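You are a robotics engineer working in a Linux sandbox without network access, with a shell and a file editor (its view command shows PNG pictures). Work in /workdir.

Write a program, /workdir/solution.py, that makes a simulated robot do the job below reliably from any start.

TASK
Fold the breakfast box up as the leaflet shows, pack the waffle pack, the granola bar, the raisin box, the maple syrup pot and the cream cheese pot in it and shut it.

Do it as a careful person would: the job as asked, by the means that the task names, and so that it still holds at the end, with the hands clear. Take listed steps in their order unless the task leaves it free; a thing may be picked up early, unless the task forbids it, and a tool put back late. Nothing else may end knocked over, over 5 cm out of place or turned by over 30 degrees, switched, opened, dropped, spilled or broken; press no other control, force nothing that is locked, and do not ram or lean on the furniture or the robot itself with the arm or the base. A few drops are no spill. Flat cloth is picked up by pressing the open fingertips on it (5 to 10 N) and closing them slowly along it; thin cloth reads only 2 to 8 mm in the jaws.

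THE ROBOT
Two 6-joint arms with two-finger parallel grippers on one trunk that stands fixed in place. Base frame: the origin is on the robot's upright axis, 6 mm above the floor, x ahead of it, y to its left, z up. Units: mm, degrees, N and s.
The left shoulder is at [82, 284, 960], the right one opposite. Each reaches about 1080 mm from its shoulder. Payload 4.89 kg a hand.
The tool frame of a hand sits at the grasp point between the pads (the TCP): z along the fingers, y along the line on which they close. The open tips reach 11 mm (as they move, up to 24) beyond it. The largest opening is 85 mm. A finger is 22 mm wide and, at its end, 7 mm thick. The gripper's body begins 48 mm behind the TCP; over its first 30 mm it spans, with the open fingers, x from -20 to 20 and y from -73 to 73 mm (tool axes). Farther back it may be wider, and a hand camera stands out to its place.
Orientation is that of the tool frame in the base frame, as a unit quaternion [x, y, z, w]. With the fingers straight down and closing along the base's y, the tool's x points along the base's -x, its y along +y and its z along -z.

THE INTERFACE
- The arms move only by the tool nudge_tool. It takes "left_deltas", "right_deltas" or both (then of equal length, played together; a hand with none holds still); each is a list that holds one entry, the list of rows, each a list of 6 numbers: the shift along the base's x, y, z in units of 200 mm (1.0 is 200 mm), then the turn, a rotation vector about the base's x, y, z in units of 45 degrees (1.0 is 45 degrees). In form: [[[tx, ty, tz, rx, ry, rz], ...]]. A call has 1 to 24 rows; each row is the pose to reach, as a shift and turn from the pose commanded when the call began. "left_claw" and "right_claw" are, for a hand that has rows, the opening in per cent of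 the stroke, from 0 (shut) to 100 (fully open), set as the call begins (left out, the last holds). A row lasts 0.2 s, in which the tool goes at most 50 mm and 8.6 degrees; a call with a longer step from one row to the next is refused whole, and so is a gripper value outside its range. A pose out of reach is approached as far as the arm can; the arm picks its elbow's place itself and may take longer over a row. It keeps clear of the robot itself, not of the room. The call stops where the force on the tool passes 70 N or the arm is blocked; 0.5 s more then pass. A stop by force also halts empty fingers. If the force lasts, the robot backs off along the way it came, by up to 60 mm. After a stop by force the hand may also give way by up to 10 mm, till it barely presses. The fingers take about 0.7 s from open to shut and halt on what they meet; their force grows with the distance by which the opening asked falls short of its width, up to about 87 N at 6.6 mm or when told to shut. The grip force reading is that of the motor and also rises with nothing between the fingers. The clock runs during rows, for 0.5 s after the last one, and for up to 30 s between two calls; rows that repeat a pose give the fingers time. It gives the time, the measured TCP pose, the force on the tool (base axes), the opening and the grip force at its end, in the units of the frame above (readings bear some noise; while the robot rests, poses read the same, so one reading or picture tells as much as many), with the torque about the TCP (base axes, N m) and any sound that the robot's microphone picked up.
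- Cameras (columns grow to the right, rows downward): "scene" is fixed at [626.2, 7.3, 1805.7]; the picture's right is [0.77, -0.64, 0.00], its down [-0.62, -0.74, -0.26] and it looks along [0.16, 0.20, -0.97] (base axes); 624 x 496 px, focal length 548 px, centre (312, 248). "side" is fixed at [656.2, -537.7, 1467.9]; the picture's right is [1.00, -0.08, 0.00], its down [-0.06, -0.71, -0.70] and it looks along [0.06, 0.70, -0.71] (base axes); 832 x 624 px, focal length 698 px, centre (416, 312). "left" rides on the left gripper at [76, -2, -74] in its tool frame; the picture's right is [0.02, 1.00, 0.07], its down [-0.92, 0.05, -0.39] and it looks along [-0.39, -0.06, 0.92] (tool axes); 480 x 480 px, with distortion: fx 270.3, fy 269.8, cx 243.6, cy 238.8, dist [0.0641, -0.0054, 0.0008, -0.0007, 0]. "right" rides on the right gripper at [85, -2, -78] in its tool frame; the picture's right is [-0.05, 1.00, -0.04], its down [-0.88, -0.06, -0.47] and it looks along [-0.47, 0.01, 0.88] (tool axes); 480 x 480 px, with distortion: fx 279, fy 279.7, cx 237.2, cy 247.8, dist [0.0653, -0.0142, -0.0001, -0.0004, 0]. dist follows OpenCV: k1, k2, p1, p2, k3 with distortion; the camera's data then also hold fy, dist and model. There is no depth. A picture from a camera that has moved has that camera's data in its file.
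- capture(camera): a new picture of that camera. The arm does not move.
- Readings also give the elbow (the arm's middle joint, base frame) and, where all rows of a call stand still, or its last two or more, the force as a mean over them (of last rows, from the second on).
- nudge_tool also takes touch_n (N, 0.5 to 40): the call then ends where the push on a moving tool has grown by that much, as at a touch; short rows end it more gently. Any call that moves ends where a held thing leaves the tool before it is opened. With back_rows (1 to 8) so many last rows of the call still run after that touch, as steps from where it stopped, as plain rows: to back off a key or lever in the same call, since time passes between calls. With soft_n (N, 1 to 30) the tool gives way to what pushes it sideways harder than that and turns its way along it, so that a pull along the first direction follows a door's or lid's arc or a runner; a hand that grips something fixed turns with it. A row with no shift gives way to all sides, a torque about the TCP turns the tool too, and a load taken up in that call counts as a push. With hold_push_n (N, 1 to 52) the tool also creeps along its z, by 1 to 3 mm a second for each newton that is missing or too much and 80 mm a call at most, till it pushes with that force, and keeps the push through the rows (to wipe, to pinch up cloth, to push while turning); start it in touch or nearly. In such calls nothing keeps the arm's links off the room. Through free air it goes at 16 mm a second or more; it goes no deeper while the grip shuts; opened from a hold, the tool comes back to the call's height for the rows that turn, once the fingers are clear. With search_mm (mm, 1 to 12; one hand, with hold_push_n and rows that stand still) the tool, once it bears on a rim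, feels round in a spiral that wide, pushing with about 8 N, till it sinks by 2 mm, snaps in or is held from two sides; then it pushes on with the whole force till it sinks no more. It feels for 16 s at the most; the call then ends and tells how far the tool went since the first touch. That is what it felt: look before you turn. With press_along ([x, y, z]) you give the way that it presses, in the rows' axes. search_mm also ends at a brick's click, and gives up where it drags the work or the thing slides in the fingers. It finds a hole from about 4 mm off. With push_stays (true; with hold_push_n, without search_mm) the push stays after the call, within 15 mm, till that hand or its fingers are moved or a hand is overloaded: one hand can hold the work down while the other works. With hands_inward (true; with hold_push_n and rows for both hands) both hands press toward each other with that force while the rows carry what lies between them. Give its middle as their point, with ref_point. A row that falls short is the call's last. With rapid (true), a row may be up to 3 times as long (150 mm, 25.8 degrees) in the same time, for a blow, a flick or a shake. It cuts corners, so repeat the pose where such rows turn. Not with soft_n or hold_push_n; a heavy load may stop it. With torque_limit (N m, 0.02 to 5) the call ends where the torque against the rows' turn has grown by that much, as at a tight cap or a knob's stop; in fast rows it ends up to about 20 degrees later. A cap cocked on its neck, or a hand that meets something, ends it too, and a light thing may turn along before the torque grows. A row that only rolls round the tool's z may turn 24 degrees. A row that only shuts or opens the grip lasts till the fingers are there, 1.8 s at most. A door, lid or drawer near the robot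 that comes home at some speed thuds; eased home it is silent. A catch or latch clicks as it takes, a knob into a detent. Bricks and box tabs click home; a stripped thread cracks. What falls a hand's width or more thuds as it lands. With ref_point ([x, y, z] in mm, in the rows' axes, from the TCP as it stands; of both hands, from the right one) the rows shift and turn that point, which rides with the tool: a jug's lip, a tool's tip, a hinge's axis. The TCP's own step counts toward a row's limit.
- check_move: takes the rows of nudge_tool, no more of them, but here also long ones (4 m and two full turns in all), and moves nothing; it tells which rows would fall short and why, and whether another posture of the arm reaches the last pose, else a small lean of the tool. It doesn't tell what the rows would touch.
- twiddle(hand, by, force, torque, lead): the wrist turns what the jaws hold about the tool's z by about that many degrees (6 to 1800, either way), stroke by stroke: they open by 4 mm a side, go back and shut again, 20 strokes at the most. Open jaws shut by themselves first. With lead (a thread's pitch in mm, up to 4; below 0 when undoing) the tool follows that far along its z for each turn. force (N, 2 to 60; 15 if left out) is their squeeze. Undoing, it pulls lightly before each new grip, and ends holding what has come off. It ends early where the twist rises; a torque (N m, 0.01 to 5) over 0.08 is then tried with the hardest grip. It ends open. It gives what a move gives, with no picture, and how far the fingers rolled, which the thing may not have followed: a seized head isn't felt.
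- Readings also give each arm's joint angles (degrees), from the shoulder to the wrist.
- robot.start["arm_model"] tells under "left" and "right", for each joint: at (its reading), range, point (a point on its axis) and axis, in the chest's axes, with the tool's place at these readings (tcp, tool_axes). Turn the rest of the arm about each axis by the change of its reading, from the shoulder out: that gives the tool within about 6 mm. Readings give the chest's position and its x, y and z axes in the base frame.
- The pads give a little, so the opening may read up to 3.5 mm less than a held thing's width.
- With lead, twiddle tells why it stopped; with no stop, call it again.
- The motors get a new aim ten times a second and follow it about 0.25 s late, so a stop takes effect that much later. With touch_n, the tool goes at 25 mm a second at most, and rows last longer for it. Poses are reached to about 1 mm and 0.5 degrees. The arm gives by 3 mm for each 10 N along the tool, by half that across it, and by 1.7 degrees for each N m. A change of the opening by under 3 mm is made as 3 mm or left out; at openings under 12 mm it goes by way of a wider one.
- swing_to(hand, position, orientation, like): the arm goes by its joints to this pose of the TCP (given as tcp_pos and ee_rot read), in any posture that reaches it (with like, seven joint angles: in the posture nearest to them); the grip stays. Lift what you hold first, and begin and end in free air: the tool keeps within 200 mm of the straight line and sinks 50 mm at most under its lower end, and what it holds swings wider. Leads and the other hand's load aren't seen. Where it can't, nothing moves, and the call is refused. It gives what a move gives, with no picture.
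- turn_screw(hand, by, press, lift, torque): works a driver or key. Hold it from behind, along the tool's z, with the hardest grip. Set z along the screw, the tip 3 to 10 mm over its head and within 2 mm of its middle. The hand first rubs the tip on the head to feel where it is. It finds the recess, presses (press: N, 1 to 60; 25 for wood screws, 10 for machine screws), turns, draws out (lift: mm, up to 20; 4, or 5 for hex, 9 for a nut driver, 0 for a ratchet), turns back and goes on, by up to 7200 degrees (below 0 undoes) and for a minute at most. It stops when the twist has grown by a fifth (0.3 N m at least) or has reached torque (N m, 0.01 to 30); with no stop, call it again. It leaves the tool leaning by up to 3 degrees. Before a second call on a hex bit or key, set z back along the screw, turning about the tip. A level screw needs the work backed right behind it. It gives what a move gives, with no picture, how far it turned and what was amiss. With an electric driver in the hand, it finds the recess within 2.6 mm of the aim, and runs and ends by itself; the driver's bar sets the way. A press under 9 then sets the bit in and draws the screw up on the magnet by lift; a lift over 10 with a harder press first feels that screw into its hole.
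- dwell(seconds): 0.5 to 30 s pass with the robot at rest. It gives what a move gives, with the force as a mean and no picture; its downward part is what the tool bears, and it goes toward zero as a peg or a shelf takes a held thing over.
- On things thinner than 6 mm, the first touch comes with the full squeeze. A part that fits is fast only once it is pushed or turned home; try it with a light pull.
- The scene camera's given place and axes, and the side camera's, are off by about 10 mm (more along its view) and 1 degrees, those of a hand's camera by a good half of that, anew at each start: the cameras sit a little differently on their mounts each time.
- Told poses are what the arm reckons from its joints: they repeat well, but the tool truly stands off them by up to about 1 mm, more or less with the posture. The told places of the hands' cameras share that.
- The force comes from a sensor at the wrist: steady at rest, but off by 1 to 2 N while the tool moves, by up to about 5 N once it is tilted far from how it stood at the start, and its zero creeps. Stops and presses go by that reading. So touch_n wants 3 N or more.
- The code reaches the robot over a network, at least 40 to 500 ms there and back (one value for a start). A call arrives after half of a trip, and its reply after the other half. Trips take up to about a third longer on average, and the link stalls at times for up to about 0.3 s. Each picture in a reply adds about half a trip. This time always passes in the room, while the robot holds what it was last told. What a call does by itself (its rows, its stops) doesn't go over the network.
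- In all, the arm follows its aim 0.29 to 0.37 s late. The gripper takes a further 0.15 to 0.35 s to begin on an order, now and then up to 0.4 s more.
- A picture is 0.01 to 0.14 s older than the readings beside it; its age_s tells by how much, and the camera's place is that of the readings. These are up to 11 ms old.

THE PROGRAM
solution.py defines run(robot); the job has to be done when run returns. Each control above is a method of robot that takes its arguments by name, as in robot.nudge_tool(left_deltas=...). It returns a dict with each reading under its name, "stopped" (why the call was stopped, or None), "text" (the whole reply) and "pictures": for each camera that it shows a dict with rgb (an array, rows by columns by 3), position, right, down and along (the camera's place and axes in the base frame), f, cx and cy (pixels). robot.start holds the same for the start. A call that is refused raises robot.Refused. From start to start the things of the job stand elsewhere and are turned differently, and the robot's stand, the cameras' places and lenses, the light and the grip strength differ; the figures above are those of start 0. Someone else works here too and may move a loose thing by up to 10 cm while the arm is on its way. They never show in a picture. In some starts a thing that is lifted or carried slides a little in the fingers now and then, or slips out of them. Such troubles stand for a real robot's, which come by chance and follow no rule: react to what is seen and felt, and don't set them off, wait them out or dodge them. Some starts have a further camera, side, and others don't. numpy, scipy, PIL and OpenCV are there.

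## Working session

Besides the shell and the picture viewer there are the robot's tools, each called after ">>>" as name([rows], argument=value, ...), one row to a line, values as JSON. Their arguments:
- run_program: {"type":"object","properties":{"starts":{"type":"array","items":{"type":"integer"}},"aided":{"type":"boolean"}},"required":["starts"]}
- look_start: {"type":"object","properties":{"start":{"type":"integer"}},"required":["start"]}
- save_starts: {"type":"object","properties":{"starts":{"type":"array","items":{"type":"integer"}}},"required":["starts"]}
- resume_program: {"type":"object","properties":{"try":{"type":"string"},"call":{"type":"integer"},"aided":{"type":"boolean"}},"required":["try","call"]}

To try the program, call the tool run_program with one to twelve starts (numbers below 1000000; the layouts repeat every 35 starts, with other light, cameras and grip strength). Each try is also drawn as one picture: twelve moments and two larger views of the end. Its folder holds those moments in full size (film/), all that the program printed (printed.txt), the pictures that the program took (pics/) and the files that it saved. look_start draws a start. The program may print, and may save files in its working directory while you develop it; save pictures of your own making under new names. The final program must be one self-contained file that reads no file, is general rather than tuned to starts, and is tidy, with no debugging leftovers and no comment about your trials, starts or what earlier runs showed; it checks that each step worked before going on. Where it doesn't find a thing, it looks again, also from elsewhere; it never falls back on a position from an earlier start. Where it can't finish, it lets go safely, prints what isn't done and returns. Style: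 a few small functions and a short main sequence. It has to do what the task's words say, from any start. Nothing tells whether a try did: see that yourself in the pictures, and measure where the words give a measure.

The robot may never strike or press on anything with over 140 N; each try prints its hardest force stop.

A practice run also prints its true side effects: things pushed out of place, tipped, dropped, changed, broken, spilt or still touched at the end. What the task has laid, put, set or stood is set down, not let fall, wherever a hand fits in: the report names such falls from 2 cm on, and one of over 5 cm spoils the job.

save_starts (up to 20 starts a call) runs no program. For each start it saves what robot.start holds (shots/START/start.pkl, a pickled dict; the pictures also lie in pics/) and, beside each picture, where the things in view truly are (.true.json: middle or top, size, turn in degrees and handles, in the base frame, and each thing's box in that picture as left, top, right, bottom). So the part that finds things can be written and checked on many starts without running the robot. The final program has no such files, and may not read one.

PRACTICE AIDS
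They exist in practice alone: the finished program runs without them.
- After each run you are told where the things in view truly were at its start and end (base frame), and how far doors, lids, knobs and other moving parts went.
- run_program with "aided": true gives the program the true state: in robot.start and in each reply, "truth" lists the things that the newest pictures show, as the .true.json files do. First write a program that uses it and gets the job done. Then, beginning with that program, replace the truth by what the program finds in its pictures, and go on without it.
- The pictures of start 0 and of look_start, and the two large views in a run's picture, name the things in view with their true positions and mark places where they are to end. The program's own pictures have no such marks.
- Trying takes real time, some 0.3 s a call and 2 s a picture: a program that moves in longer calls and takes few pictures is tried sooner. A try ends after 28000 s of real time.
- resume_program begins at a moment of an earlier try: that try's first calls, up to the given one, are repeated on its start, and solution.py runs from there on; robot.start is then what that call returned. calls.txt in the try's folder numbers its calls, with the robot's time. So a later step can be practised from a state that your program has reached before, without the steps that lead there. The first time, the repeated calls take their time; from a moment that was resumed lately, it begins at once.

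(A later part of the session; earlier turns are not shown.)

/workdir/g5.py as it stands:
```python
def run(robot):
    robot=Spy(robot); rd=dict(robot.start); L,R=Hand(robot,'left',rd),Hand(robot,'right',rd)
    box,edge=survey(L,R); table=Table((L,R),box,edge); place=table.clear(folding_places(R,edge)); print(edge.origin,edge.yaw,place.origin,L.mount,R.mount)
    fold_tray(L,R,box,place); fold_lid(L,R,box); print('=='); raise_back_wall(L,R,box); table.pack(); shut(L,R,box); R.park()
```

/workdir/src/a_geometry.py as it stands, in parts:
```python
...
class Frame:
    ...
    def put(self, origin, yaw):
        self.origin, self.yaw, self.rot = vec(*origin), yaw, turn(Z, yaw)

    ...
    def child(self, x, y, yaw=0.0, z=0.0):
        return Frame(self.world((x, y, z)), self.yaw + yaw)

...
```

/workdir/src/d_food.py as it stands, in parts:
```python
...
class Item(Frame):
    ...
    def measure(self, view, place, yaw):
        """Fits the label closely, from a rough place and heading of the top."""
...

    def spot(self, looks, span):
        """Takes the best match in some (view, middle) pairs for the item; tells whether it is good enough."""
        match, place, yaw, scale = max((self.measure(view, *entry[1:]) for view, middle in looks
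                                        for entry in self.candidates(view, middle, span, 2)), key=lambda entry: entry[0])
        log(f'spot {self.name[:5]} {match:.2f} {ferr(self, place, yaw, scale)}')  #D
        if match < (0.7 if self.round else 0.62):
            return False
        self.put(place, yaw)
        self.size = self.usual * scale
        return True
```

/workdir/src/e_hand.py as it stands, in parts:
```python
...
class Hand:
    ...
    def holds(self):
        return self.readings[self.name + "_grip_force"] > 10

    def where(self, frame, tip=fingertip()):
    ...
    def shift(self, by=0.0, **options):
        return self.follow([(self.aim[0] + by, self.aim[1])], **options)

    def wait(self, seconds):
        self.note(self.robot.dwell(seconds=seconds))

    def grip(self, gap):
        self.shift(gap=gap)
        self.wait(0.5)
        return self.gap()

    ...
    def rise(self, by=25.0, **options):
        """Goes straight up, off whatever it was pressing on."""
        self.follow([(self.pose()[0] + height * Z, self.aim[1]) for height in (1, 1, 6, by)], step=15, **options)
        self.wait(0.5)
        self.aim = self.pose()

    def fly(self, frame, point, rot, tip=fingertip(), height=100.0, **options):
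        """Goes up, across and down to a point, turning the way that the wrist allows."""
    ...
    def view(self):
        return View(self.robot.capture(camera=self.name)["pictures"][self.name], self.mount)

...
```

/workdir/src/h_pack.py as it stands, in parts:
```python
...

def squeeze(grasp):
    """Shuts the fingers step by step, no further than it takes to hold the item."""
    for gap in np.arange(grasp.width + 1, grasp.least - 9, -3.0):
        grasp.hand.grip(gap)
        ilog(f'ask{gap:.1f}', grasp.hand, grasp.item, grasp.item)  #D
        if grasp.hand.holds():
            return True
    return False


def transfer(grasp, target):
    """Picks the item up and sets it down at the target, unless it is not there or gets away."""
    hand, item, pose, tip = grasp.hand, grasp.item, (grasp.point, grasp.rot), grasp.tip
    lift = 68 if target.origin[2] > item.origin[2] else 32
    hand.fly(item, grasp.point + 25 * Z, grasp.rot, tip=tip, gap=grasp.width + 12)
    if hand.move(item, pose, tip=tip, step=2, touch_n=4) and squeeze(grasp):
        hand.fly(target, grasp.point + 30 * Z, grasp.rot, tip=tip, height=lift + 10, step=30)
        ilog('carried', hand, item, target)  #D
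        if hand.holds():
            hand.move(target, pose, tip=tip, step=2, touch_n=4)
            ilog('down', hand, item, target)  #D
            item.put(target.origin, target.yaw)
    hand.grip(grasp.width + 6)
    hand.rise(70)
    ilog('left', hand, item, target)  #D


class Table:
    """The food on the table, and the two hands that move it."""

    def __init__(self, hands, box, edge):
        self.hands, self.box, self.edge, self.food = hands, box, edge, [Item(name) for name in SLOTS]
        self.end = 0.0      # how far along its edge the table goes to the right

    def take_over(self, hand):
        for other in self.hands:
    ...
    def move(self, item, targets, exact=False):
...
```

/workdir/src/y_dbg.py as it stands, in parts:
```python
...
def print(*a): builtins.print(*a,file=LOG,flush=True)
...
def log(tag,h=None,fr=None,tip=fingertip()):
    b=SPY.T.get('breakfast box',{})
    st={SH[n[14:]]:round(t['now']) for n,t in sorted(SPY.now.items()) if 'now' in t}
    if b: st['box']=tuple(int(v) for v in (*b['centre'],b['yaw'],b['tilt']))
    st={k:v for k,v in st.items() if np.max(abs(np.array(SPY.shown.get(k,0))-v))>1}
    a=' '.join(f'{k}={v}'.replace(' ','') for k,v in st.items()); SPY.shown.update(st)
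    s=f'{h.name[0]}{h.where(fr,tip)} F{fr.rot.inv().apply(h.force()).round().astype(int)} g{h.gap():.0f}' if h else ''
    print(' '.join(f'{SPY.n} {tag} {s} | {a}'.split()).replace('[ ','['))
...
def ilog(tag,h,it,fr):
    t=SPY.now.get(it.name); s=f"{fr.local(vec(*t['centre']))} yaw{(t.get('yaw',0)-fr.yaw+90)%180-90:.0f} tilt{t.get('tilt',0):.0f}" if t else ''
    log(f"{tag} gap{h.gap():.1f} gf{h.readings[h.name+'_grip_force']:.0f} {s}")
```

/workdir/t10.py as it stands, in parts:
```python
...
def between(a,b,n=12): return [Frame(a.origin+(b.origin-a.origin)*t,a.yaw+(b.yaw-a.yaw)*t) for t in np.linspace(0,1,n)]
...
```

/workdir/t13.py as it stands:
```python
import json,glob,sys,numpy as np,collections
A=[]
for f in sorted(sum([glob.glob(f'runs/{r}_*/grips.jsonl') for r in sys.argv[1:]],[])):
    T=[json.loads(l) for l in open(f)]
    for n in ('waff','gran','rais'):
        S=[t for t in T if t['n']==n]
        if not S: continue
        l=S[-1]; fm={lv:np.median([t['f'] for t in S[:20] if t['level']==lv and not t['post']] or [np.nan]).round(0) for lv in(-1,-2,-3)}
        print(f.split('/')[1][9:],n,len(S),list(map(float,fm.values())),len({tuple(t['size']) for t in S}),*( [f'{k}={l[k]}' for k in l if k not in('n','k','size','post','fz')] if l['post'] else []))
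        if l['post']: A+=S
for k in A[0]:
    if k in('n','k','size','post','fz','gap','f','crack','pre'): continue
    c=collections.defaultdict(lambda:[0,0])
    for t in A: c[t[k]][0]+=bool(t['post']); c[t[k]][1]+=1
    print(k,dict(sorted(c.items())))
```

```bash
cd /workdir && cat runs/038*/log.txt | cut -c1-200 | head -30; ls runs/038*; sed -n 8,22p runs/038*/calls.txt | cut -c1-160; python3 - <<'EOF'
import json
for s,n in (('111','rais'),('115','rais'),('118','waff'),('117','waff')):
    T=[json.loads(l) for l in open(f'/workdir/runs/040_start{s}/grips.jsonl')]
    print(s,n,' '.join(f"{t['level']}{'s'*(t['skew']!=0)}{'t'*(t['tilt']!=0)}:{t['f']:.0f}" for t in T if t['n']==n))
EOF
```

```text
3 1 T1.70 end0.0 0.0/0 0.0/0 0.0/0 0.0/0 0.0/0 0.0/0 0.0/0 0.0/0 0.0/0 0.0/0 0.0/0 0.0/0 0.0/0 0.0/0 0.0/0 0.0/0
3 2 T1.60 end0.0 0.0/0 0.0/0 0.0/0 0.0/0 0.0/0 0.0/0 0.0/0 0.0/0 0.0/0 0.0/0 0.0/0 0.0/0 0.0/0 0.0/0 -0.4/0 -0.4/0
3 3 T1.40 end-0.4 0.0/0 0.0/0 0.0/0 0.0/0 0.0/0 0.0/0 0.0/0 0.0/0 -0.4/0 -0.4/0 -0.4/0 -0.4/0 -0.4/0 -0.4/0 -0.4/0 -0.4/0
3 4 T1.60 end0.0 0.0/0 0.0/0 0.0/0 0.0/0 0.0/0 0.0/0 0.0/0 0.0/0 0.0/0 0.0/0 0.0/0 0.0/0 0.0/0 0.0/0 0.0/0 -0.4/0
8 1 T1.70 end0.0 0.0/0 0.0/0 0.0/0 0.0/0 0.0/0 0.0/0 0.0/0 0.0/0 0.0/0 0.0/0 0.0/0 0.0/0 0.0/0 0.0/0 0.0/0 -0.4/0
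8 2 T1.20 end0.5 0.7/0 0.5/0 0.5/0 0.5/0 0.5/0 0.5/0 0.5/0 0.5/0 0.5/0 0.5/0 0.5/0 0.5/0 0.0/1 0.0/0 0.0/0 0.0/0
8 3 T1.40 end0.5 0.7/0 0.7/0 0.5/1 0.5/0 0.5/0 0.5/0 0.5/0 0.5/0 0.5/0 0.5/0 0.5/0 0.5/0 0.5/0 0.5/0 0.5/0 0.5/0
8 4 T1.60 end0.5 0.5/1 0.5/1 0.5/0 0.5/0 0.5/0 0.5/0 0.5/0 0.5/0 0.5/0 0.5/0 0.5/0 0.5/0 0.5/0 0.5/0 0.5/0 0.5/0
30 1 T1.70 end0.0 0.5/0 0.5/0 0.5/0 0.0/1 0.0/0 0.0/0 0.0/0 0.0/0 0.0/0 0.0/0 0.0/0 0.0/0 0.0/0 0.0/0 0.0/0 0.0/0
30 2 T1.20 end0.0 0.5/0 0.5/0 0.5/0 0.5/0 0.5/0 0.0/1 0.0/0 0.0/0 0.0/0 0.0/0 0.0/0 0.0/0 0.0/0 0.0/0 0.0/0 0.0/0
30 3 T1.40 end0.0 0.0/1 0.0/0 0.0/0 0.0/0 0.0/0 0.0/0 0.0/0 0.0/0 0.0/0 0.0/0 0.0/0 0.0/0 0.0/0 0.0/0 0.0/0 0.0/0
30 4 T1.60 end0.0 0.5/0 0.0/0 0.0/0 0.0/0 0.0/0 0.0/0 0.0/0 0.0/0 0.0/0 0.0/0 0.0/0 0.0/0 0.0/0 0.0/0 0.0/0 0.0/0
calls.txt
film
film.png
log.txt
pics
printed.txt
solution.py
8 11.2 s dwell
9 12.9 s nudge_tool
10 14.0 s dwell
11 15.7 s nudge_tool
12 16.9 s dwell
13 18.6 s nudge_tool
14 19.7 s dwell
15 21.4 s nudge_tool
16 22.6 s dwell
17 24.3 s nudge_tool
18 25.4 s dwell
19 27.1 s nudge_tool
20 28.2 s dwell
21 29.9 s nudge_tool
22 31.1 s dwell
111 rais -2st:0 -2st:17 -2s:11 -3t:27 -1t:6 -1s:0 -1s:0 -3:18 -1:1 -2t:4 -3:9 -2s:3 -3st:11 -1s:0 -1st:0 -2t:4 -2s:4 -2t:3 -1t:2 -2:3 -2t:3 -2t:5 -2s:1 -1t:0 -3:10 -1:0 -1t:1 -1st:0 -3t:17 -3s:8 -3st:8 -1t:0 -2:3 -3s:11 -3:6 -2t:4 -2:0 -3s:8 -1:0 -1st:1 -2:5 -1:0 -2:0 -3t:0 -2s:2 -1s:2 -3t:6 -2:2 -1:0 -2s:2 -1:0 -3st:11 -1s:0 -2st:4 -3st:6 -2st:4 -2:0 -2t:1 -2:0 -2st:0 -2s:0 -2st:0 -2t:2 -2s:4 -2s:7 -2:2 -2:1 -3s:8 -2:6 -3t:13
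115 rais -3:7 -2t:0 -1:1 -2:4 -2t:1 -2st:5 -2t:3 -3st:1 -2:7 -2st:4 -1st:1 -2s:5 -2:7 -2:7 -3t:11 -2t:5 -1:5 -1s:0 -3:10 -2st:10 -1st:4 -2:8 -1:5 -3:10 -2:7 -2st:5 -1st:0 -2:7 -1t:5 -3s:6 -2:7 -2s:4 -2t:5 -3:10 -2st:5 -3s:6 -1t:5 -2:6 -3st:8 -2st:6 -2:8 -3t:6 -3t:9 -2:6 -2t:8 -2st:11 -1st:7 -2st:6 -1:3 -3st:7 -3s:7 -2t:5 -3t:8 -2s:4 -1s:8 -2t:4 -2t:4 -2s:10 -3t:2 -2:5 -2t:4 -2st:5 -2st:0 -2t:0 -3t:0 -3:0 -3st:0 -2t:0 -3:0 -3:0
118 waff -2:5 -2st:8 -2s:7 -3:13 -3:10 -3st:2 -3st:2 -2s:0 -3t:3 -2:0 -2:0 -3st:2 -2st:1 -2t:0 -2s:0 -2:0 -3s:3 -1s:0 -1t:0 -2st:0 -2t:0 -2s:0 -1:0 -3t:14 -3:0 -1:0 -3:1 -1:0 -3:0 -1:0 -1st:0 -2s:0 -2st:0 -3:1 -2st:0 -2:0 -3:2 -2s:1 -2st:1 -2s:0 -1t:0 -2st:1 -2s:0 -2s:0 -2st:0 -2s:0 -2s:0 -3s:1 -2st:0 -1s:0 -3st:1 -2s:0 -2st:2 -2st:1 -3st:3 -2:0 -3t:2 -2:0 -2st:1 -2t:0 -3st:8 -2:0 -2st:0
117 waff -1st:8 -3s:16 -2t:6 -1:2 -1s:9 -3st:20 -2:5 -3t:14 -3:9 -2t:8 -2st:12 -3s:20 -3t:14 -1:2 -3s:16 -3:11 -1:2 -2s:13 -2s:10 -3t:10 -2t:8 -2st:15 -2s:15 -1st:9 -3t:12 -2s:13 -3st:24 -1:1 -1st:10 -2s:16 -1:2 -2s:13 -2st:14 -3t:13 -3:8 -1st:11 -2t:8 -3st:19 -1:3 -2s:14 -1s:7 -2:7 -2:5 -1:2 -1s:9 -2st:14 -1st:10 -1t:4 -3:11 -2:6 -1:2 -1s:8 -1st:11 -1t:5 -1s:8 -3:11 -2t:9 -2st:15 -1:4 -2st:14 -3t:13 -2s:12 -2s:12 -1st:7 -2s:15 -2s:11 -2t:6 -2:8 -2s:11 -1t:2
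```

```bash
cd /workdir && ls -d runs/037*; sed -n '/^def run/,$p' runs/037_start59/solution.py | tail -n +7; cut -c1-260 runs/037_start59/log.txt | head -24; sed -n '/^def run/,$p' runs/038_start59/solution.py
```

```text
runs/037_start0
runs/037_start40
runs/037_start59
    for i in food:
        gs=[g for g in (Grasp(R,i,c,l,0) for l in (0,10,20,30) for c in (0,180)) if g.room(i,[box]+food,12)>0]
        if not gs or i.round: continue
        g=gs[0]; R.fly(i,g.point,g.rot,tip=g.tip,gap=g.width+12); o=''
        for d in range(2,-4,-1):
            rec=[]
            for k in range(4 if d>0 else 24):
                R.shift(gap=g.width+d+4); R.shift(gap=g.width+d); rec.append((R.gap()-g.width,rd['right_grip_force']))
                if SPY.cracks: break
            rec=np.array(rec); R.move(i,(g.point+20*Z,g.rot),tip=g.tip); up=SPY.T[i.name]['centre'][2]-z-9; R.move(i,(g.point,g.rot),tip=g.tip,step=6)
            o+=f"\n  {d}: n{len(rec)} gap {rec[:,0].min():.1f}..{rec[:,0].max():.1f} up{up:.0f} gf "+' '.join(f'{v:.1f}' for v in rec[::2,1])
            if SPY.cracks: SPY.cracks=0; o+=' CRACK'; break
        print(i.name[:5],i.size,o); R.grip(g.width+10); R.rise(70)
   ! 6 stopped in row 1 (right hand): the held thing left the tool; the commanded 
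waffl [103.  52.  19.] 
  2: n4 gap 2.3..3.7 up0 gf 3.8 1.6
  1: n4 gap 1.2..1.7 up0 gf 1.7 0.9
  0: n24 gap -0.1..0.4 up0 gf 0.1 0.0 0.3 0.0 0.1 0.1 0.0 0.1 0.0 0.0 0.0 0.1
  -1: n24 gap -1.2..-0.3 up0 gf 0.6 0.3 1.1 0.3 0.5 0.4 0.5 0.4 0.7 0.8 0.2 0.2
  -2: n24 gap -2.5..-1.2 up0 gf 0.0 1.5 0.8 0.2 0.0 0.0 0.0 0.1 0.1 0.0 0.0 0.0
  -3: n24 gap -3.2..-2.7 up0 gf 0.7 0.8 0.1 0.0 0.0 0.0 0.0 0.0 0.0 0.0 0.1 0.4
   ! 354 heard: crack stopped in row 1 (right hand): the held thing left the tool; the commanded 
grano [99. 32. 19.] 
  2: n4 gap 2.3..2.3 up0 gf 0.1 0.0
  1: n4 gap 1.2..1.2 up0 gf 0.0 0.0
  0: n24 gap -0.3..0.3 up0 gf 0.7 0.4 0.7 0.0 0.2 0.5 0.1 0.0 0.7 0.2 0.0 0.1
  -1: n24 gap -0.8..-0.3 up0 gf 0.0 0.0 0.3 0.3 0.4 0.0 3.3 1.8 0.1 0.1 0.2 0.2
  -2: n2 gap -1.6..-1.2 up0 gf 7.6 CRACK
   ! 434 heard: crack stopped in row 1 (right hand): the held thing left the tool; the commanded 
raisi [51. 36. 18.] 
  2: n4 gap 2.5..2.5 up-0 gf 0.0 0.2
  1: n4 gap 1.2..1.2 up-0 gf 0.1 0.0
  0: n24 gap 0.3..0.3 up-0 gf 0.1 0.1 0.0 0.3 0.0 0.1 0.1 0.1 0.1 0.0 0.1 0.0
  -1: n1 gap -1.2..-1.2 up-0 gf 0.2 CRACK
def run(robot):
    rd=dict(robot.start); R=Hand(robot,'right',rd); out={}
    for D in (3,8,30):
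        for n in (1,2,3,4):
            rec=[]
            for k in range(16):
                R.shift(gap=40+D); R.wait(.5); t0=rd['time']; p,r=R.aim
                R.follow([(p+Z*(1 if k%2 else -1)*(j+1)*3,r) for j in range(n)],gap=40); rec.append((R.gap()-40,rd['right_grip_force'],rd['time']-t0)); R.wait(.5)
            print(D,n,f'T{np.median([a[2] for a in rec]):.2f} end{R.gap()-40:.1f}',' '.join(f'{a:.1f}/{b:.0f}' for a,b,_ in sorted(rec)[::-1]))
```

```bash
cd /workdir && ls -d runs/03[56]*; d=$(ls -d runs/036*|head -1); sed -n '/^def run/,$p' $d/solution.py | tail -n +7; cut -c1-330 $d/log.txt | head -24
```

```text
runs/035_start9
runs/036_start0
runs/036_start9
    for i in food:
        gs=[g for g in (Grasp(R,i,c,l,0) for l in (0,10,20,30) for c in (0,180)) if g.room(i,[box]+food,12)>0]
        if not gs: continue
        g=gs[0]; R.fly(i,g.point,g.rot,tip=g.tip,gap=g.width+12); o=''
        if i.round: R.rise(70); continue
        tb=i.child(0,0,0,-i.usual[2]); tip=fingertip(g.width)
        for d in range(0,-8,-1):
            R.move(tb,(4*Z,g.rot),tip=tip,gap=g.width+3); R.wait(.5); f0=R.force()[2]
            R.move(tb,(-12*Z,g.rot),tip=tip,step=3); f1=R.force()[2]-f0; a=R.gap()
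            R.grip(g.width+d); o+=f"\n  {d}: F{f1:.0f} {a-g.width:.1f}>{R.gap()-g.width:.1f}/{rd['right_grip_force']:.1f} c{SPY.cracks}"
            R.move(tb,(8*Z,g.rot),tip=tip,step=1); o+=f" lifted {R.gap()-g.width:.1f}/{rd['right_grip_force']:.1f} up{SPY.T[i.name]['centre'][2]-z-9:.0f} {SPY.T[i.name]['size']}"
            R.move(tb,(1*Z,g.rot),tip=tip,step=3)
            if SPY.cracks: SPY.cracks=0; o+=' CRACK'; break
        print(i.name[:5],i.size,o); R.grip(g.width+10); R.rise(70)
   ! 15 heard: crack
   ! 17 stopped in row 15 (right hand): the held thing left the tool; the commanded
waffl [97. 48. 19.] 
  0: F22 4.1>0.3/9.7 c0 lifted -0.1/4.7 up8 [97.0, 48.0, 19.0]
  -1: F22 4.1>-0.8/5.8 c1 lifted -2.5/0.2 up0 [97.0, 48.0, 19.0] CRACK
   ! 28 stopped in row 1 (right hand): the held thing left the tool; the commanded 
   ! 36 stopped in row 1 (right hand): the held thing left the tool; the commanded 
   ! 58 heard: crack
grano [102.  33.  18.] 
  0: F19 3.0>-0.1/5.7 c0 lifted -0.5/1.3 up8 [102.0, 33.0, 18.0]
  -1: F22 3.8>-1.2/7.3 c0 lifted -1.2/7.1 up8 [102.0, 33.0, 18.0]
  -2: F21 3.4>-2.9/3.3 c0 lifted -2.9/1.7 up8 [102.0, 33.0, 18.0]
  -3: F21 3.4>-3.3/19.5 c0 lifted -4.0/18.6 up8 [102.0, 33.0, 18.0]
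  -4: F21 4.1>-4.7/15.4 c1 lifted -4.7/13.5 up8 [102.0, 33.0, 18.0] CRACK
   ! 77 stopped in row 1 (right hand): the held thing left the tool; the commanded 
   ! 85 heard: crack
   ! 87 stopped in row 14 (right hand): the held thing left the tool; the commanded
raisi [48. 35. 19.] 
  0: F25 1.8>-0.4/7.7 c0 lifted -0.7/4.2 up8 [48.0, 35.0, 19.0]
  -1: F25 3.8>-0.7/8.6 c0 lifted -0.7/8.3 up8 [48.0, 35.0, 19.0]
  -2: F28 3.5>-1.1/4.7 c1 lifted -2.1/0.0 up0 [48.0, 35.0, 19.0] CRACK
```

```bash
cd /workdir && d=runs/035_start9; sed -n '/^def run/,$p' $d/solution.py | tail -n +7; cut -c1-300 $d/log.txt | head -12; cut -c1-330 runs/034_start0/log.txt | grep -v '!' | head
```

```text
    for i in food:
        gs=[g for g in (Grasp(R,i,c,l,0) for l in (0,10,20,30) for c in (0,180)) if g.room(i,[box]+food,12)>0]
        if not gs: continue
        g=gs[0]; R.fly(i,g.point,g.rot,tip=g.tip,gap=g.width+12); o=''
        if i.round: continue
        for f in (3,5,8,12,16,20,25,30,40,60):
            R.move(i,(g.point,g.rot),tip=g.tip,gap=g.width+8)
            tx=R.note(robot.twiddle(hand='right',by=-6,force=f,lead=-0.1))
            if f==3: print([l for l in tx.split('\n') if not l.startswith(('time','left_','right_','chest'))])
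            R.aim=R.pose(); o+=f" {f}:{R.gap()-g.width:.1f}/{rd['right_grip_force']:.1f} dz{R.where(i,g.tip)[2]-g.point[2]:.0f}"
            R.move(i,(g.point+20*Z,g.rot),tip=g.tip); o+=f" up{SPY.T[i.name]['centre'][2]-z-9:.0f}/{rd['right_grip_force']:.1f};"
            R.move(i,(g.point,g.rot),tip=g.tip,step=6)
            if SPY.cracks: SPY.cracks=0; o+=' CRACK'; break
        print(i.name[:5],i.size,o); R.grip(g.width+10); R.rise(70)
['heard: crack', 'fingers rolled: -6.0', 'strokes: 1']
waffl [104.  52.  19.]  3:-4.1/0.1 dz3 up0/0.0; CRACK
['fingers rolled: -6.0', 'strokes: 1']
grano [102.  33.  19.]  3:14.5/0.1 dz0 up0/0.1; 5:14.5/0.1 dz1 up0/0.0; 8:14.5/0.0 dz-0 up0/0.0; 12:14.5/0.1 dz0 up0/0.0; 16:14.5/0.2 dz-0 up0/0.1; 20:14.5/0.1 dz-0 up0/0.0; 25:14.5/0.0 dz0 up0/0.0; 30:14.5/0.1 dz0 up0/0.0; 40:14.5/0.0 dz0 up0/0.0; 60:14.5/0.0 dz0 up0/0.1;
['fingers rolled: -6.0', 'strokes: 1']
raisi [50. 36. 17.]  3:16.1/0.1 dz1 up-0/0.0; 5:16.1/0.0 dz-0 up-0/0.1; 8:16.1/0.2 dz-0 up-0/0.0; 12:16.1/0.2 dz1 up-0/0.1; 16:16.1/0.2 dz0 up-0/0.0; 20:16.1/0.1 dz0 up-0/0.2; 25:16.1/0.0 dz0 up-0/0.1; 30:16.1/0.1 dz0 up-0/0.0; 40:16.1/0.2 dz0 up-0/0.1; 60:16.1/0.0 dz-0 up-0/0.0;
waffl [97. 48. 19.]  1.5:1.3/0.2 1.0:1.3/0.0 0.5:0.3/1.1 0.0:0.3/0.3 -0.5:-0.1/3.5 -1.0:-0.1/5.6 -1.5:-0.4/7.3 -2.0:-1.5/0.3 -2.5:-2.2/2.9 -3.0:-2.5/5.7 -3.5:-2.5/7.2 -4.0:-2.5/8.1 -4.5:-3.6/1.4 CRACK
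grano [102.  33.  18.]  1.5:0.9/0.0 1.0:0.9/0.6 0.5:0.2/0.0 0.0:0.2/0.1 -0.5:-0.5/1.2 -1.0:-0.5/1.1 -1.5:-0.5/3.3 -2.0:-1.2/6.9 -2.5:-2.6/0.4 CRACK
raisi [48. 35. 19.]  1.5:1.4/0.1 1.0:1.4/0.1 0.5:0.3/0.1 0.0:0.3/0.1 -0.5:-0.4/1.7 -1.0:-0.4/4.1 -1.5:-0.7/6.5 -2.0:-0.7/7.5 -2.5:-1.1/14.3 -3.0:-1.1/16.5 -3.5:-1.1/16.0 -4.0:-1.4/16.3 -4.5:-2.1/18.1 -5.0:-2.1/17.7 -5.5:-3.2/19.8 -6.0:-3.5/20.7 -6.5:-3.9/22.2 -7.0:-4.2/22.4 -7.5:-4.2/23.8 CRACK
maple [42. 42. 18.]  1.5:1.8/0.0 1.0:0.7/0.2 0.5:0.7/0.0 0.0:-0.4/0.1 -0.5:-0.4/0.0 -1.0:-0.7/1.6 -1.5:-0.7/0.8 -2.0:-0.7/3.9 -2.5:-0.7/9.1 -3.0:-0.7/21.5 -3.5:-0.7/22.4 -4.0:-0.7/18.4 -4.5:-0.7/24.3 -5.0:-0.7/32.3 -5.5:-0.7/38.5 -6.0:-0.7/36.8 -6.5:-0.7/40.7 -7.0:-0.7/42.7 -7.5:-0.7/49.5
69.8
```

```bash
cd /workdir
python3 - <<'EOF'
import re
p='src/e_hand.py'; s=open(p).read()
s=s.replace('''        return self.readings[self.name + "_grip_force"] > 10
''','''        """Whether the fingers bear on something, if ever so lightly."""
        total = self.readings[self.name + "_grip_force"]
        for count in range(1, 6):
            if total < 0.4 * count:
                return False
            self.wait(0.5)
            total += self.readings[self.name + "_grip_force"]
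        return total / 6 > 0.9
''')
open(p,'w').write(s)
p='src/h_pack.py'; s=open(p).read()
a=s.index('def squeeze'); b=s.index('class Table')
s=s[:a]+'''def squeeze(grasp):
    """Tries ever smaller openings until the item is just held; the jaws make no fine steps, so they open in between."""
    for gap in range(round(grasp.width) + 3, round(grasp.least) - 8, -1):
        grasp.hand.shift(gap=gap + 4)
        grasp.hand.grip(gap)
        if grasp.hand.holds():
            ilog(f'ask{gap - grasp.width:.1f}', grasp.hand, grasp.item, grasp.item)  #D
            return True
    return False


def transfer(grasp, target):
    """Picks the item up and sets it down at the target, unless a last look shows that it has been moved."""
    hand, item, pose, tip = grasp.hand, grasp.item, (grasp.point, grasp.rot), grasp.tip
    lift, planned = 78 if target.origin[2] > item.origin[2] + 1 else 42, item.child(0, 0)
    hand.fly(item, grasp.point + 30 * Z, grasp.rot, tip=tip, gap=grasp.width + 12)
    hand.wait(0.5)
    if not item.lies_still(hand.view()):
        return hand.rise(70)
    if hand.move(item, pose, tip=tip, step=2, touch_n=4) and squeeze(grasp):
        hand.shift(5 * Z, step=2)
        hand.fly(target, grasp.point + 30 * Z, grasp.rot, tip=tip, height=lift, step=25)
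        hand.move(target, pose, tip=tip, step=2, touch_n=4)
        ilog('down', hand, item, target)  #D
        item.put(target.origin, target.yaw)
    hand.grip(grasp.width + 6)
    hand.rise(70)


'''+s[b:]
s=s.replace("lift, planned = 78 if target.origin[2] > item.origin[2] + 1 else 42, item.child(0, 0)","lift = 78 if target.origin[2] > item.origin[2] + 1 else 42")
open(p,'w').write(s)
p='src/d_food.py'; s=open(p).read()
s=s.replace('''    def spot(self''','''    def lies_still(self, view):
        match, place, yaw, _ = self.measure(view, self.origin, self.yaw)
        log(f'still {match:.2f} {place - self.origin} {yaw - self.yaw:.1f}')  #D
        return match > 0.5 and np.linalg.norm(place - self.origin) < 5 and (self.round or abs(yaw - self.yaw) < 4)

    def spot(self''')
open(p,'w').write(s)
EOF
./bd g5.py
```

```text
(no output)
```

>>> run_program(starts=[0,2,15,21], aided=true)

```text
start 0: the program crashed; ended at 1253 s after 648 calls; force stops 0; side effects: none; picture: runs/041_start0/film.png
truly, at the start (base frame, mm): breakfast box middle [710.0, 246.0, 736.0], turned 6.0 degrees; waffle pack middle [809.0, -193.0, 744.0], turned 14.0 degrees; breakfast box inside top [709.0, 248.0, 737.0], turned 6.0 degrees; granola bar middle [861.0, -39.0, 743.0], turned 70.0 degrees; raisin box middle [667.0, -111.0, 744.0], turned 52.0 degrees; maple syrup pot middle [768.0, -60.0, 743.0], turned -18.0 degrees; cream cheese pot middle [1035.0, 48.0, 743.0], turned -37.0 degrees; breakfast box back wall middle [698.0, 364.0, 736.0], turned to -0.0 degrees (shut 90.0, open 0.0); breakfast box lid middle [687.0, 477.0, 736.0], turned to 0.0 degrees (shut 90.0, open 0.0); breakfast box left back ear middle [571.0, 351.0, 736.0], turned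 to 0.0 degrees (shut 90.0, open 0.0); breakfast box left lid wing middle [570.0, 469.0, 736.0], turned to 0.0 degrees (shut 90.0, open 0.0); breakfast box right back ear middle [826.0, 376.0, 736.0], turned to 0.0 degrees (shut 90.0, open 0.0); breakfast box right lid wing middle [804.0, 491.0, 736.0], turned to 0.0 degrees (shut 90.0, open 0.0); breakfast box left side middle [582.0, 234.0, 736.0], turned to 0.0 degrees (shut 90.0, open 0.0); breakfast box lid flap middle [677.0, 585.0, 736.0], turned to 0.0 degrees (shut 90.0, open 0.0); breakfast box right side middle [837.0, 259.0, 736.0], turned to 0.0 degrees (shut 90.0, open 0.0)
truly, at the end (base frame, mm): breakfast box middle [708.0, 131.0, 736.0], turned 5.0 degrees; waffle pack middle [667.0, 108.0, 747.0], turned 94.0 degrees; breakfast box inside top [708.0, 133.0, 737.0], turned 5.0 degrees; granola bar middle [726.0, 114.0, 746.0], turned -85.0 degrees; raisin box middle [689.0, 190.0, 747.0], turned 5.0 degrees; maple syrup pot middle [768.0, -60.0, 743.0], turned -18.0 degrees; cream cheese pot middle [767.0, 171.0, 746.0], turned 14.0 degrees; breakfast box right side middle [809.0, 140.0, 762.0], turned to 89.8 degrees (shut 90.0, open 0.0); breakfast box right back ear middle [773.0, 227.0, 762.0], turned to 87.1 degrees (shut 90.0, open 0.0); breakfast box wall top middle [716.0, 43.0, 789.0], turned to 90.4 degrees (shut 90.0, open 0.0); breakfast box back wall middle [699.0, 245.0, 750.0], turned to 33.3 degrees (shut 90.0, open 0.0); breakfast box right front ear middle [788.0, 49.0, 762.0], turned to 89.6 degrees (shut 90.0, open 0.0); breakfast box inner wall middle [715.0, 47.0, 763.0], turned to 88.8 degrees (shut 90.0, open 0.0); breakfast box front wall middle [716.0, 40.0, 762.0],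 turned to 89.5 degrees (shut 90.0, open 0.0); breakfast box right lid wing middle [786.0, 339.0, 831.0], turned to 94.3 degrees (shut 90.0, open 0.0); breakfast box left back ear middle [629.0, 215.0, 762.0], turned to 87.0 degrees (shut 90.0, open 0.0)
truly, parts that move: breakfast box back wall turns from 90 (shut) to 0 (open) degrees: -0 at the start, -0.1 to 34.5 on the way, 33.3 at the end; breakfast box lid turns from 90 (shut) to 0 (open) degrees: 0 at the start, -0.7 to 8.7 on the way, -0.5 at the end; breakfast box left back ear turns from 90 (shut) to 0 (open) degrees: 0 at the start, -25.3 to 147.1 on the way, 87 at the end; breakfast box left lid wing turns from 90 (shut) to 0 (open) degrees: 0 at the start, 0 to 159.6 on the way, 90.3 at the end; breakfast box right back ear turns from 90 (shut) to 0 (open) degrees: 0 at the start, -38.6 to 147.2 on the way, 87.1 at the end; breakfast box right lid wing turns from 90 (shut) to 0 (open) degrees: 0 at the start, 0 to 159.9 on the way, 94.3 at the end; breakfast box left side turns from 90 (shut) to 0 (open) degrees: 0 at the start, 0 to 151.7 on the way, 89.9 at the end; breakfast box lid flap turns from 90 (shut) to 0 (open) degrees: 0 at the start, 0 to 120.1 on the way, 70.8 at the end
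Traceback (most recent call last):
  File "solution.py", line 1046, in run
    fold_tray(L,R,box,place); fold_lid(L,R,box); print('=='); raise_back_wall(L,R,box); table.pack(); shut(L,R,box); R.park()
                                                                                        ~~~~~~~~~~^^
  File "solution.py", line 910, in pack
    if not self.move(item, [self.box.child(*SLOTS[item.name], item.usual[2] + 3)], exact=True):
           ~~~~~~~~~^^^^^^^^^^^^^^^^^^^^^^^^^^^^^^^^^^^^^^^^^^^^^^^^^^^^^^^^^^^^^^^^^^^^^^^^^^
  File "solution.py", line 877, in move
    self.find(item)
    ~~~~~~~~~^^^^^^
  File "solution.py", line 869, in find
    raise Failed(f"the {item.name} could not be made out")
<run_path>.Failed: the cream cheese pot could not be made out

start 2: the program crashed; ended at 377 s after 212 calls; force stops 0; side effects: bb box is still touched; picture: runs/041_start2/film.png
truly, at the start (base frame, mm): breakfast box middle [877.0, 189.0, 743.0], turned 23.0 degrees; waffle pack middle [850.0, -243.0, 752.0], turned -154.0 degrees; breakfast box inside top [877.0, 190.0, 744.0], turned 23.0 degrees; granola bar middle [907.0, -93.0, 751.0], turned -63.0 degrees; raisin box middle [965.0, -333.0, 750.0], turned 161.0 degrees; maple syrup pot middle [796.0, -161.0, 751.0], turned -8.0 degrees; cream cheese pot middle [767.0, -71.0, 751.0], turned 49.0 degrees; breakfast box left back ear middle [713.0, 246.0, 743.0], turned to 0.0 degrees (shut 90.0, open 0.0); breakfast box left side middle [760.0, 138.0, 743.0], turned to 0.0 degrees (shut 90.0, open 0.0); breakfast box left lid wing middle [676.0, 358.0, 743.0], turned to 0.0 degrees (shut 90.0, open 0.0); breakfast box left front ear middle [806.0, 30.0, 743.0], turned to -0.0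 degrees (shut 90.0, open 0.0); breakfast box back wall middle [830.0, 297.0, 743.0], turned to -0.0 degrees (shut 90.0, open 0.0)
truly, at the end (base frame, mm): breakfast box middle [692.0, 180.0, 743.0], turned 4.0 degrees; waffle pack middle [850.0, -243.0, 752.0], turned -154.0 degrees; breakfast box inside top [692.0, 182.0, 744.0], turned 4.0 degrees; granola bar middle [907.0, -93.0, 751.0], turned -63.0 degrees; raisin box middle [965.0, -333.0, 750.0], turned 161.0 degrees; maple syrup pot middle [796.0, -161.0, 751.0], turned -8.0 degrees; cream cheese pot middle [767.0, -71.0, 751.0], turned 49.0 degrees; breakfast box left side middle [590.0, 172.0, 769.0], turned to 88.8 degrees (shut 90.0, open 0.0); breakfast box front wall middle [701.0, 62.0, 743.0], turned to 0.0 degrees (shut 90.0, open 0.0); breakfast box right side middle [793.0, 188.0, 769.0], turned to 90.7 degrees (shut 90.0, open 0.0); breakfast box back wall middle [683.0, 298.0, 743.0], turned to 0.0 degrees (shut 90.0, open 0.0); breakfast box left front ear middle [590.0, 56.0, 769.0], turned to -18.9 degrees (shut 90.0, open 0.0); breakfast box wall top middle [703.0, 32.0, 743.0], turned to -0.0 degrees (shut 90.0, open 0.0); breakfast box left back ear middle [572.0, 287.0, 769.0], turned to -18.8 degrees (shut 90.0, open 0.0); breakfast box inner wall middle [706.0, 3.0, 743.0], turned to -0.0 degrees (shut 90.0, open 0.0); breakfast box right front ear middle [814.0, 74.0, 769.0], turned to -25.8 degrees (shut 90.0, open 0.0)
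truly, parts that move: breakfast box left back ear turns from 90 (shut) to 0 (open) degrees: 0 at the start, -18.9 to 0 on the way, -18.8 at the end; breakfast box left side turns from 90 (shut) to 0 (open) degrees: 0 at the start, 0 to 149.4 on the way, 88.8 at the end; breakfast box left lid wing turns from 90 (shut) to 0 (open) degrees: 0 at the start, 0 to 0 on the way, 0 at the end; breakfast box left front ear turns from 90 (shut) to 0 (open) degrees: -0 at the start, -38.9 to -0 on the way, -18.9 at the end; breakfast box back wall turns from 90 (shut) to 0 (open) degrees: -0 at the start, -0 to -0 on the way, 0 at the end; breakfast box lid flap turns from 90 (shut) to 0 (open) degrees: 0 at the start, 0 to 0 on the way, 0 at the end; breakfast box lid turns from 90 (shut) to 0 (open) degrees: 0 at the start, 0 to 0 on the way, 0 at the end; breakfast box front wall turns from 90 (shut) to 0 (open) degrees: -0 at the start, -0 to -0 on the way, 0 at the end
Traceback (most recent call last):
  File "solution.py", line 1046, in run
    fold_tray(L,R,box,place); fold_lid(L,R,box); print('=='); raise_back_wall(L,R,box); table.pack(); shut(L,R,box); R.park()
    ~~~~~~~~~^^^^^^^^^^^^^^^
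  File "solution.py", line 725, in fold_tray
    fold_panel(left, box, "right side", 30, 1, 150)
    ~~~~~~~~~~^^^^^^^^^^^^^^^^^^^^^^^^^^^^^^^^^^^^^
  File "solution.py", line 614, in fold_panel
    raise Failed(f"the {name} would not fold")
<run_path>.Failed: the right side would not fold

start 15: the program crashed; ended at 1256 s after 694 calls; force stops 0; side effects: none; picture: runs/041_start15/film.png
truly, at the start (base frame, mm): breakfast box middle [812.0, 216.0, 737.0], turned -7.0 degrees; waffle pack middle [1039.0, -36.0, 746.0], turned 124.0 degrees; breakfast box inside top [812.0, 217.0, 739.0], turned -7.0 degrees; granola bar middle [751.0, -229.0, 745.0], turned 175.0 degrees; raisin box middle [973.0, -228.0, 745.0], turned -57.0 degrees; maple syrup pot middle [917.0, -109.0, 745.0], turned 52.0 degrees; cream cheese pot middle [773.0, -102.0, 745.0], turned 105.0 degrees; breakfast box left side middle [685.0, 231.0, 737.0], turned to 0.0 degrees (shut 90.0, open 0.0); breakfast box left back ear middle [698.0, 347.0, 737.0], turned to 0.0 degrees (shut 90.0, open 0.0); breakfast box left front ear middle [671.0, 114.0, 737.0], turned to -0.0 degrees (shut 90.0, open 0.0); breakfast box back wall middle [826.0, 333.0, 737.0], turned to -0.0 degrees (shut 90.0, open 0.0); breakfast box front wall middle [798.0, 98.0, 737.0], turned to -0.0 degrees (shut 90.0, open 0.0); breakfast box wall top middle [795.0, 69.0, 737.0], turned to -0.0 degrees (shut 90.0, open 0.0); breakfast box inner wall middle [791.0, 39.0, 737.0], turned to -0.0 degrees (shut 90.0, open 0.0); breakfast box left lid wing middle [722.0, 463.0, 737.0], turned to 0.0 degrees (shut 90.0, open 0.0); breakfast box right side middle [939.0, 201.0, 737.0], turned to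 0.0 degrees (shut 90.0, open 0.0)
truly, at the end (base frame, mm): breakfast box middle [795.0, 77.0, 737.0], turned -6.0 degrees; waffle pack middle [922.0, -211.0, 746.0], turned 122.0 degrees; breakfast box inside top [795.0, 79.0, 739.0], turned -6.0 degrees; granola bar middle [808.0, 56.0, 748.0], turned 84.0 degrees; raisin box middle [786.0, 136.0, 748.0], turned -6.0 degrees; maple syrup pot middle [917.0, -109.0, 745.0], turned 52.0 degrees; cream cheese pot middle [860.0, 103.0, 748.0], turned 173.0 degrees; breakfast box right side middle [896.0, 67.0, 764.0], turned to 89.7 degrees (shut 90.0, open 0.0); breakfast box right back ear middle [876.0, 159.0, 764.0], turned to 86.9 degrees (shut 90.0, open 0.0); breakfast box wall top middle [786.0, -11.0, 790.0], turned to 92.6 degrees (shut 90.0, open 0.0); breakfast box inner wall middle [786.0, -7.0, 764.0], turned to 86.6 degrees (shut 90.0, open 0.0); breakfast box right front ear middle [858.0, -18.0, 764.0], turned to 89.6 degrees (shut 90.0, open 0.0); breakfast box front wall middle [785.0, -14.0, 764.0], turned to 89.5 degrees (shut 90.0, open 0.0); breakfast box back wall middle [806.0, 192.0, 749.0], turned to 25.5 degrees (shut 90.0, open 0.0); breakfast box left back ear middle [732.0, 174.0, 764.0], turned to 86.8 degrees (shut 90.0, open 0.0); breakfast box left side middle [694.0, 88.0, 764.0], turned to 89.6 degrees (shut 90.0, open 0.0)
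truly, parts that move: breakfast box left side turns from 90 (shut) to 0 (open) degrees: 0 at the start, 0 to 147.3 on the way, 89.6 at the end; breakfast box left back ear turns from 90 (shut) to 0 (open) degrees: 0 at the start, -14.6 to 147 on the way, 86.8 at the end; breakfast box left front ear turns from 90 (shut) to 0 (open) degrees: -0 at the start, -30.4 to 147 on the way, 89.6 at the end; breakfast box back wall turns from 90 (shut) to 0 (open) degrees: -0 at the start, -0 to 34.7 on the way, 25.5 at the end; breakfast box front wall turns from 90 (shut) to 0 (open) degrees: -0 at the start, -0 to 90.5 on the way, 89.5 at the end; breakfast box wall top turns from 90 (shut) to 0 (open) degrees: -0 at the start, -0 to 98.5 on the way, 92.6 at the end; breakfast box inner wall turns from 90 (shut) to 0 (open) degrees: -0 at the start, -0 to 109.2 on the way, 86.6 at the end; breakfast box left lid wing turns from 90 (shut) to 0 (open) degrees: 0 at the start, 0 to 157 on the way, 90.2 at the end
Traceback (most recent call last):
  File "solution.py", line 1046, in run
    fold_tray(L,R,box,place); fold_lid(L,R,box); print('=='); raise_back_wall(L,R,box); table.pack(); shut(L,R,box); R.park()
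                                                                                        ~~~~~~~~~~^^
  File "solution.py", line 910, in pack
    if not self.move(item, [self.box.child(*SLOTS[item.name], item.usual[2] + 3)], exact=True):
           ~~~~~~~~~^^^^^^^^^^^^^^^^^^^^^^^^^^^^^^^^^^^^^^^^^^^^^^^^^^^^^^^^^^^^^^^^^^^^^^^^^^
  File "solution.py", line 877, in move
    self.find(item)
    ~~~~~~~~~^^^^^^
  File "solution.py", line 869, in find
    raise Failed(f"the {item.name} could not be made out")
<run_path>.Failed: the cream cheese pot could not be made out

start 21: the program crashed; ended at 1315 s after 655 calls; force stops 0; side effects: bb bar broken; picture: runs/041_start21/film.png
truly, at the start (base frame, mm): breakfast box middle [816.0, 185.0, 751.0], turned 34.0 degrees; waffle pack middle [892.0, -116.0, 760.0], turned 112.0 degrees; breakfast box inside top [815.0, 187.0, 753.0], turned 34.0 degrees; granola bar middle [862.0, -238.0, 759.0], turned -144.0 degrees; raisin box middle [722.0, -116.0, 758.0], turned -76.0 degrees; maple syrup pot middle [801.0, -120.0, 759.0], turned 83.0 degrees; cream cheese pot middle [1021.0, -183.0, 759.0], turned -80.0 degrees; breakfast box left lid wing middle [587.0, 315.0, 751.0], turned to 0.0 degrees (shut 90.0, open 0.0); breakfast box left back ear middle [644.0, 212.0, 751.0], turned to 0.0 degrees (shut 90.0, open 0.0); breakfast box lid middle [687.0, 378.0, 751.0], turned to -0.0 degrees (shut 90.0, open 0.0); breakfast box back wall middle [750.0, 284.0, 751.0], turned to -0.0 degrees (shut 90.0, open 0.0); breakfast box lid flap middle [627.0, 468.0, 751.0], turned to 0.0 degrees (shut 90.0, open 0.0); breakfast box left side middle [709.0, 114.0, 751.0], turned to 0.0 degrees (shut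 90.0, open 0.0); breakfast box right lid wing middle [783.0, 446.0, 751.0], turned to 0.0 degrees (shut 90.0, open 0.0); breakfast box right back ear middle [857.0, 354.0, 751.0], turned to 0.0 degrees (shut 90.0, open 0.0); breakfast box right side middle [922.0, 257.0, 751.0], turned to 0.0 degrees (shut 90.0, open 0.0)
truly, at the end (base frame, mm): breakfast box middle [765.0, 78.0, 751.0], turned 3.0 degrees; waffle pack middle [723.0, 58.0, 763.0], turned -87.0 degrees; breakfast box inside top [765.0, 80.0, 753.0], turned 3.0 degrees; granola bar middle [782.0, 60.0, 762.0], turned 93.0 degrees; raisin box middle [748.0, 137.0, 761.0], turned -177.0 degrees; maple syrup pot middle [828.0, 50.0, 762.0], turned 1.0 degrees; cream cheese pot middle [1021.0, -183.0, 759.0], turned -80.0 degrees; breakfast box right front ear middle [842.0, -7.0, 778.0], turned to 89.6 degrees (shut 90.0, open 0.0); breakfast box lid flap middle [752.0, 350.0, 900.0], turned to 71.0 degrees (shut 90.0, open 0.0); breakfast box left lid wing middle [659.0, 271.0, 849.0], turned to 90.2 degrees (shut 90.0, open 0.0); breakfast box wall top middle [769.0, -11.0, 804.0], turned to 90.3 degrees (shut 90.0, open 0.0); breakfast box front wall middle [769.0, -14.0, 778.0], turned to 89.5 degrees (shut 90.0, open 0.0); breakfast box inner wall middle [769.0, -7.0, 778.0], turned to 88.9 degrees (shut 90.0, open 0.0); breakfast box right side middle [867.0, 83.0, 778.0], turned to 89.3 degrees (shut 90.0, open 0.0); breakfast box lid middle [755.0, 284.0, 830.0], turned to -0.5 degrees (shut 90.0, open 0.0); breakfast box left front ear middle [697.0, -14.0, 778.0], turned to 89.6 degrees (shut 90.0, open 0.0)
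truly, parts that move: breakfast box left lid wing turns from 90 (shut) to 0 (open) degrees: 0 at the start, 0 to 157.7 on the way, 90.2 at the end; breakfast box left back ear turns from 90 (shut) to 0 (open) degrees: 0 at the start, -23.3 to 146.8 on the way, 86.9 at the end; breakfast box lid turns from 90 (shut) to 0 (open) degrees: -0 at the start, -1.5 to 8.7 on the way, -0.5 at the end; breakfast box back wall turns from 90 (shut) to 0 (open) degrees: -0 at the start, -0.1 to 34.8 on the way, 34.7 at the end; breakfast box lid flap turns from 90 (shut) to 0 (open) degrees: 0 at the start, 0 to 120.7 on the way, 71 at the end; breakfast box left side turns from 90 (shut) to 0 (open) degrees: 0 at the start, 0 to 150.8 on the way, 89.9 at the end; breakfast box right lid wing turns from 90 (shut) to 0 (open) degrees: 0 at the start, 0 to 158.5 on the way, 94.5 at the end; breakfast box right back ear turns from 90 (shut) to 0 (open) degrees: 0 at the start, -27.9 to 147 on the way, 86.9 at the end
Traceback (most recent call last):
  File "solution.py", line 1046, in run
    fold_tray(L,R,box,place); fold_lid(L,R,box); print('=='); raise_back_wall(L,R,box); table.pack(); shut(L,R,box); R.park()
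                                                                                        ~~~~~~~~~~^^
  File "solution.py", line 913, in pack
    raise Failed("not in the box: " + ", ".join(item.name for item in self.food if not self.packed(item)))
<run_path>.Failed: not in the box: cream cheese pot
```

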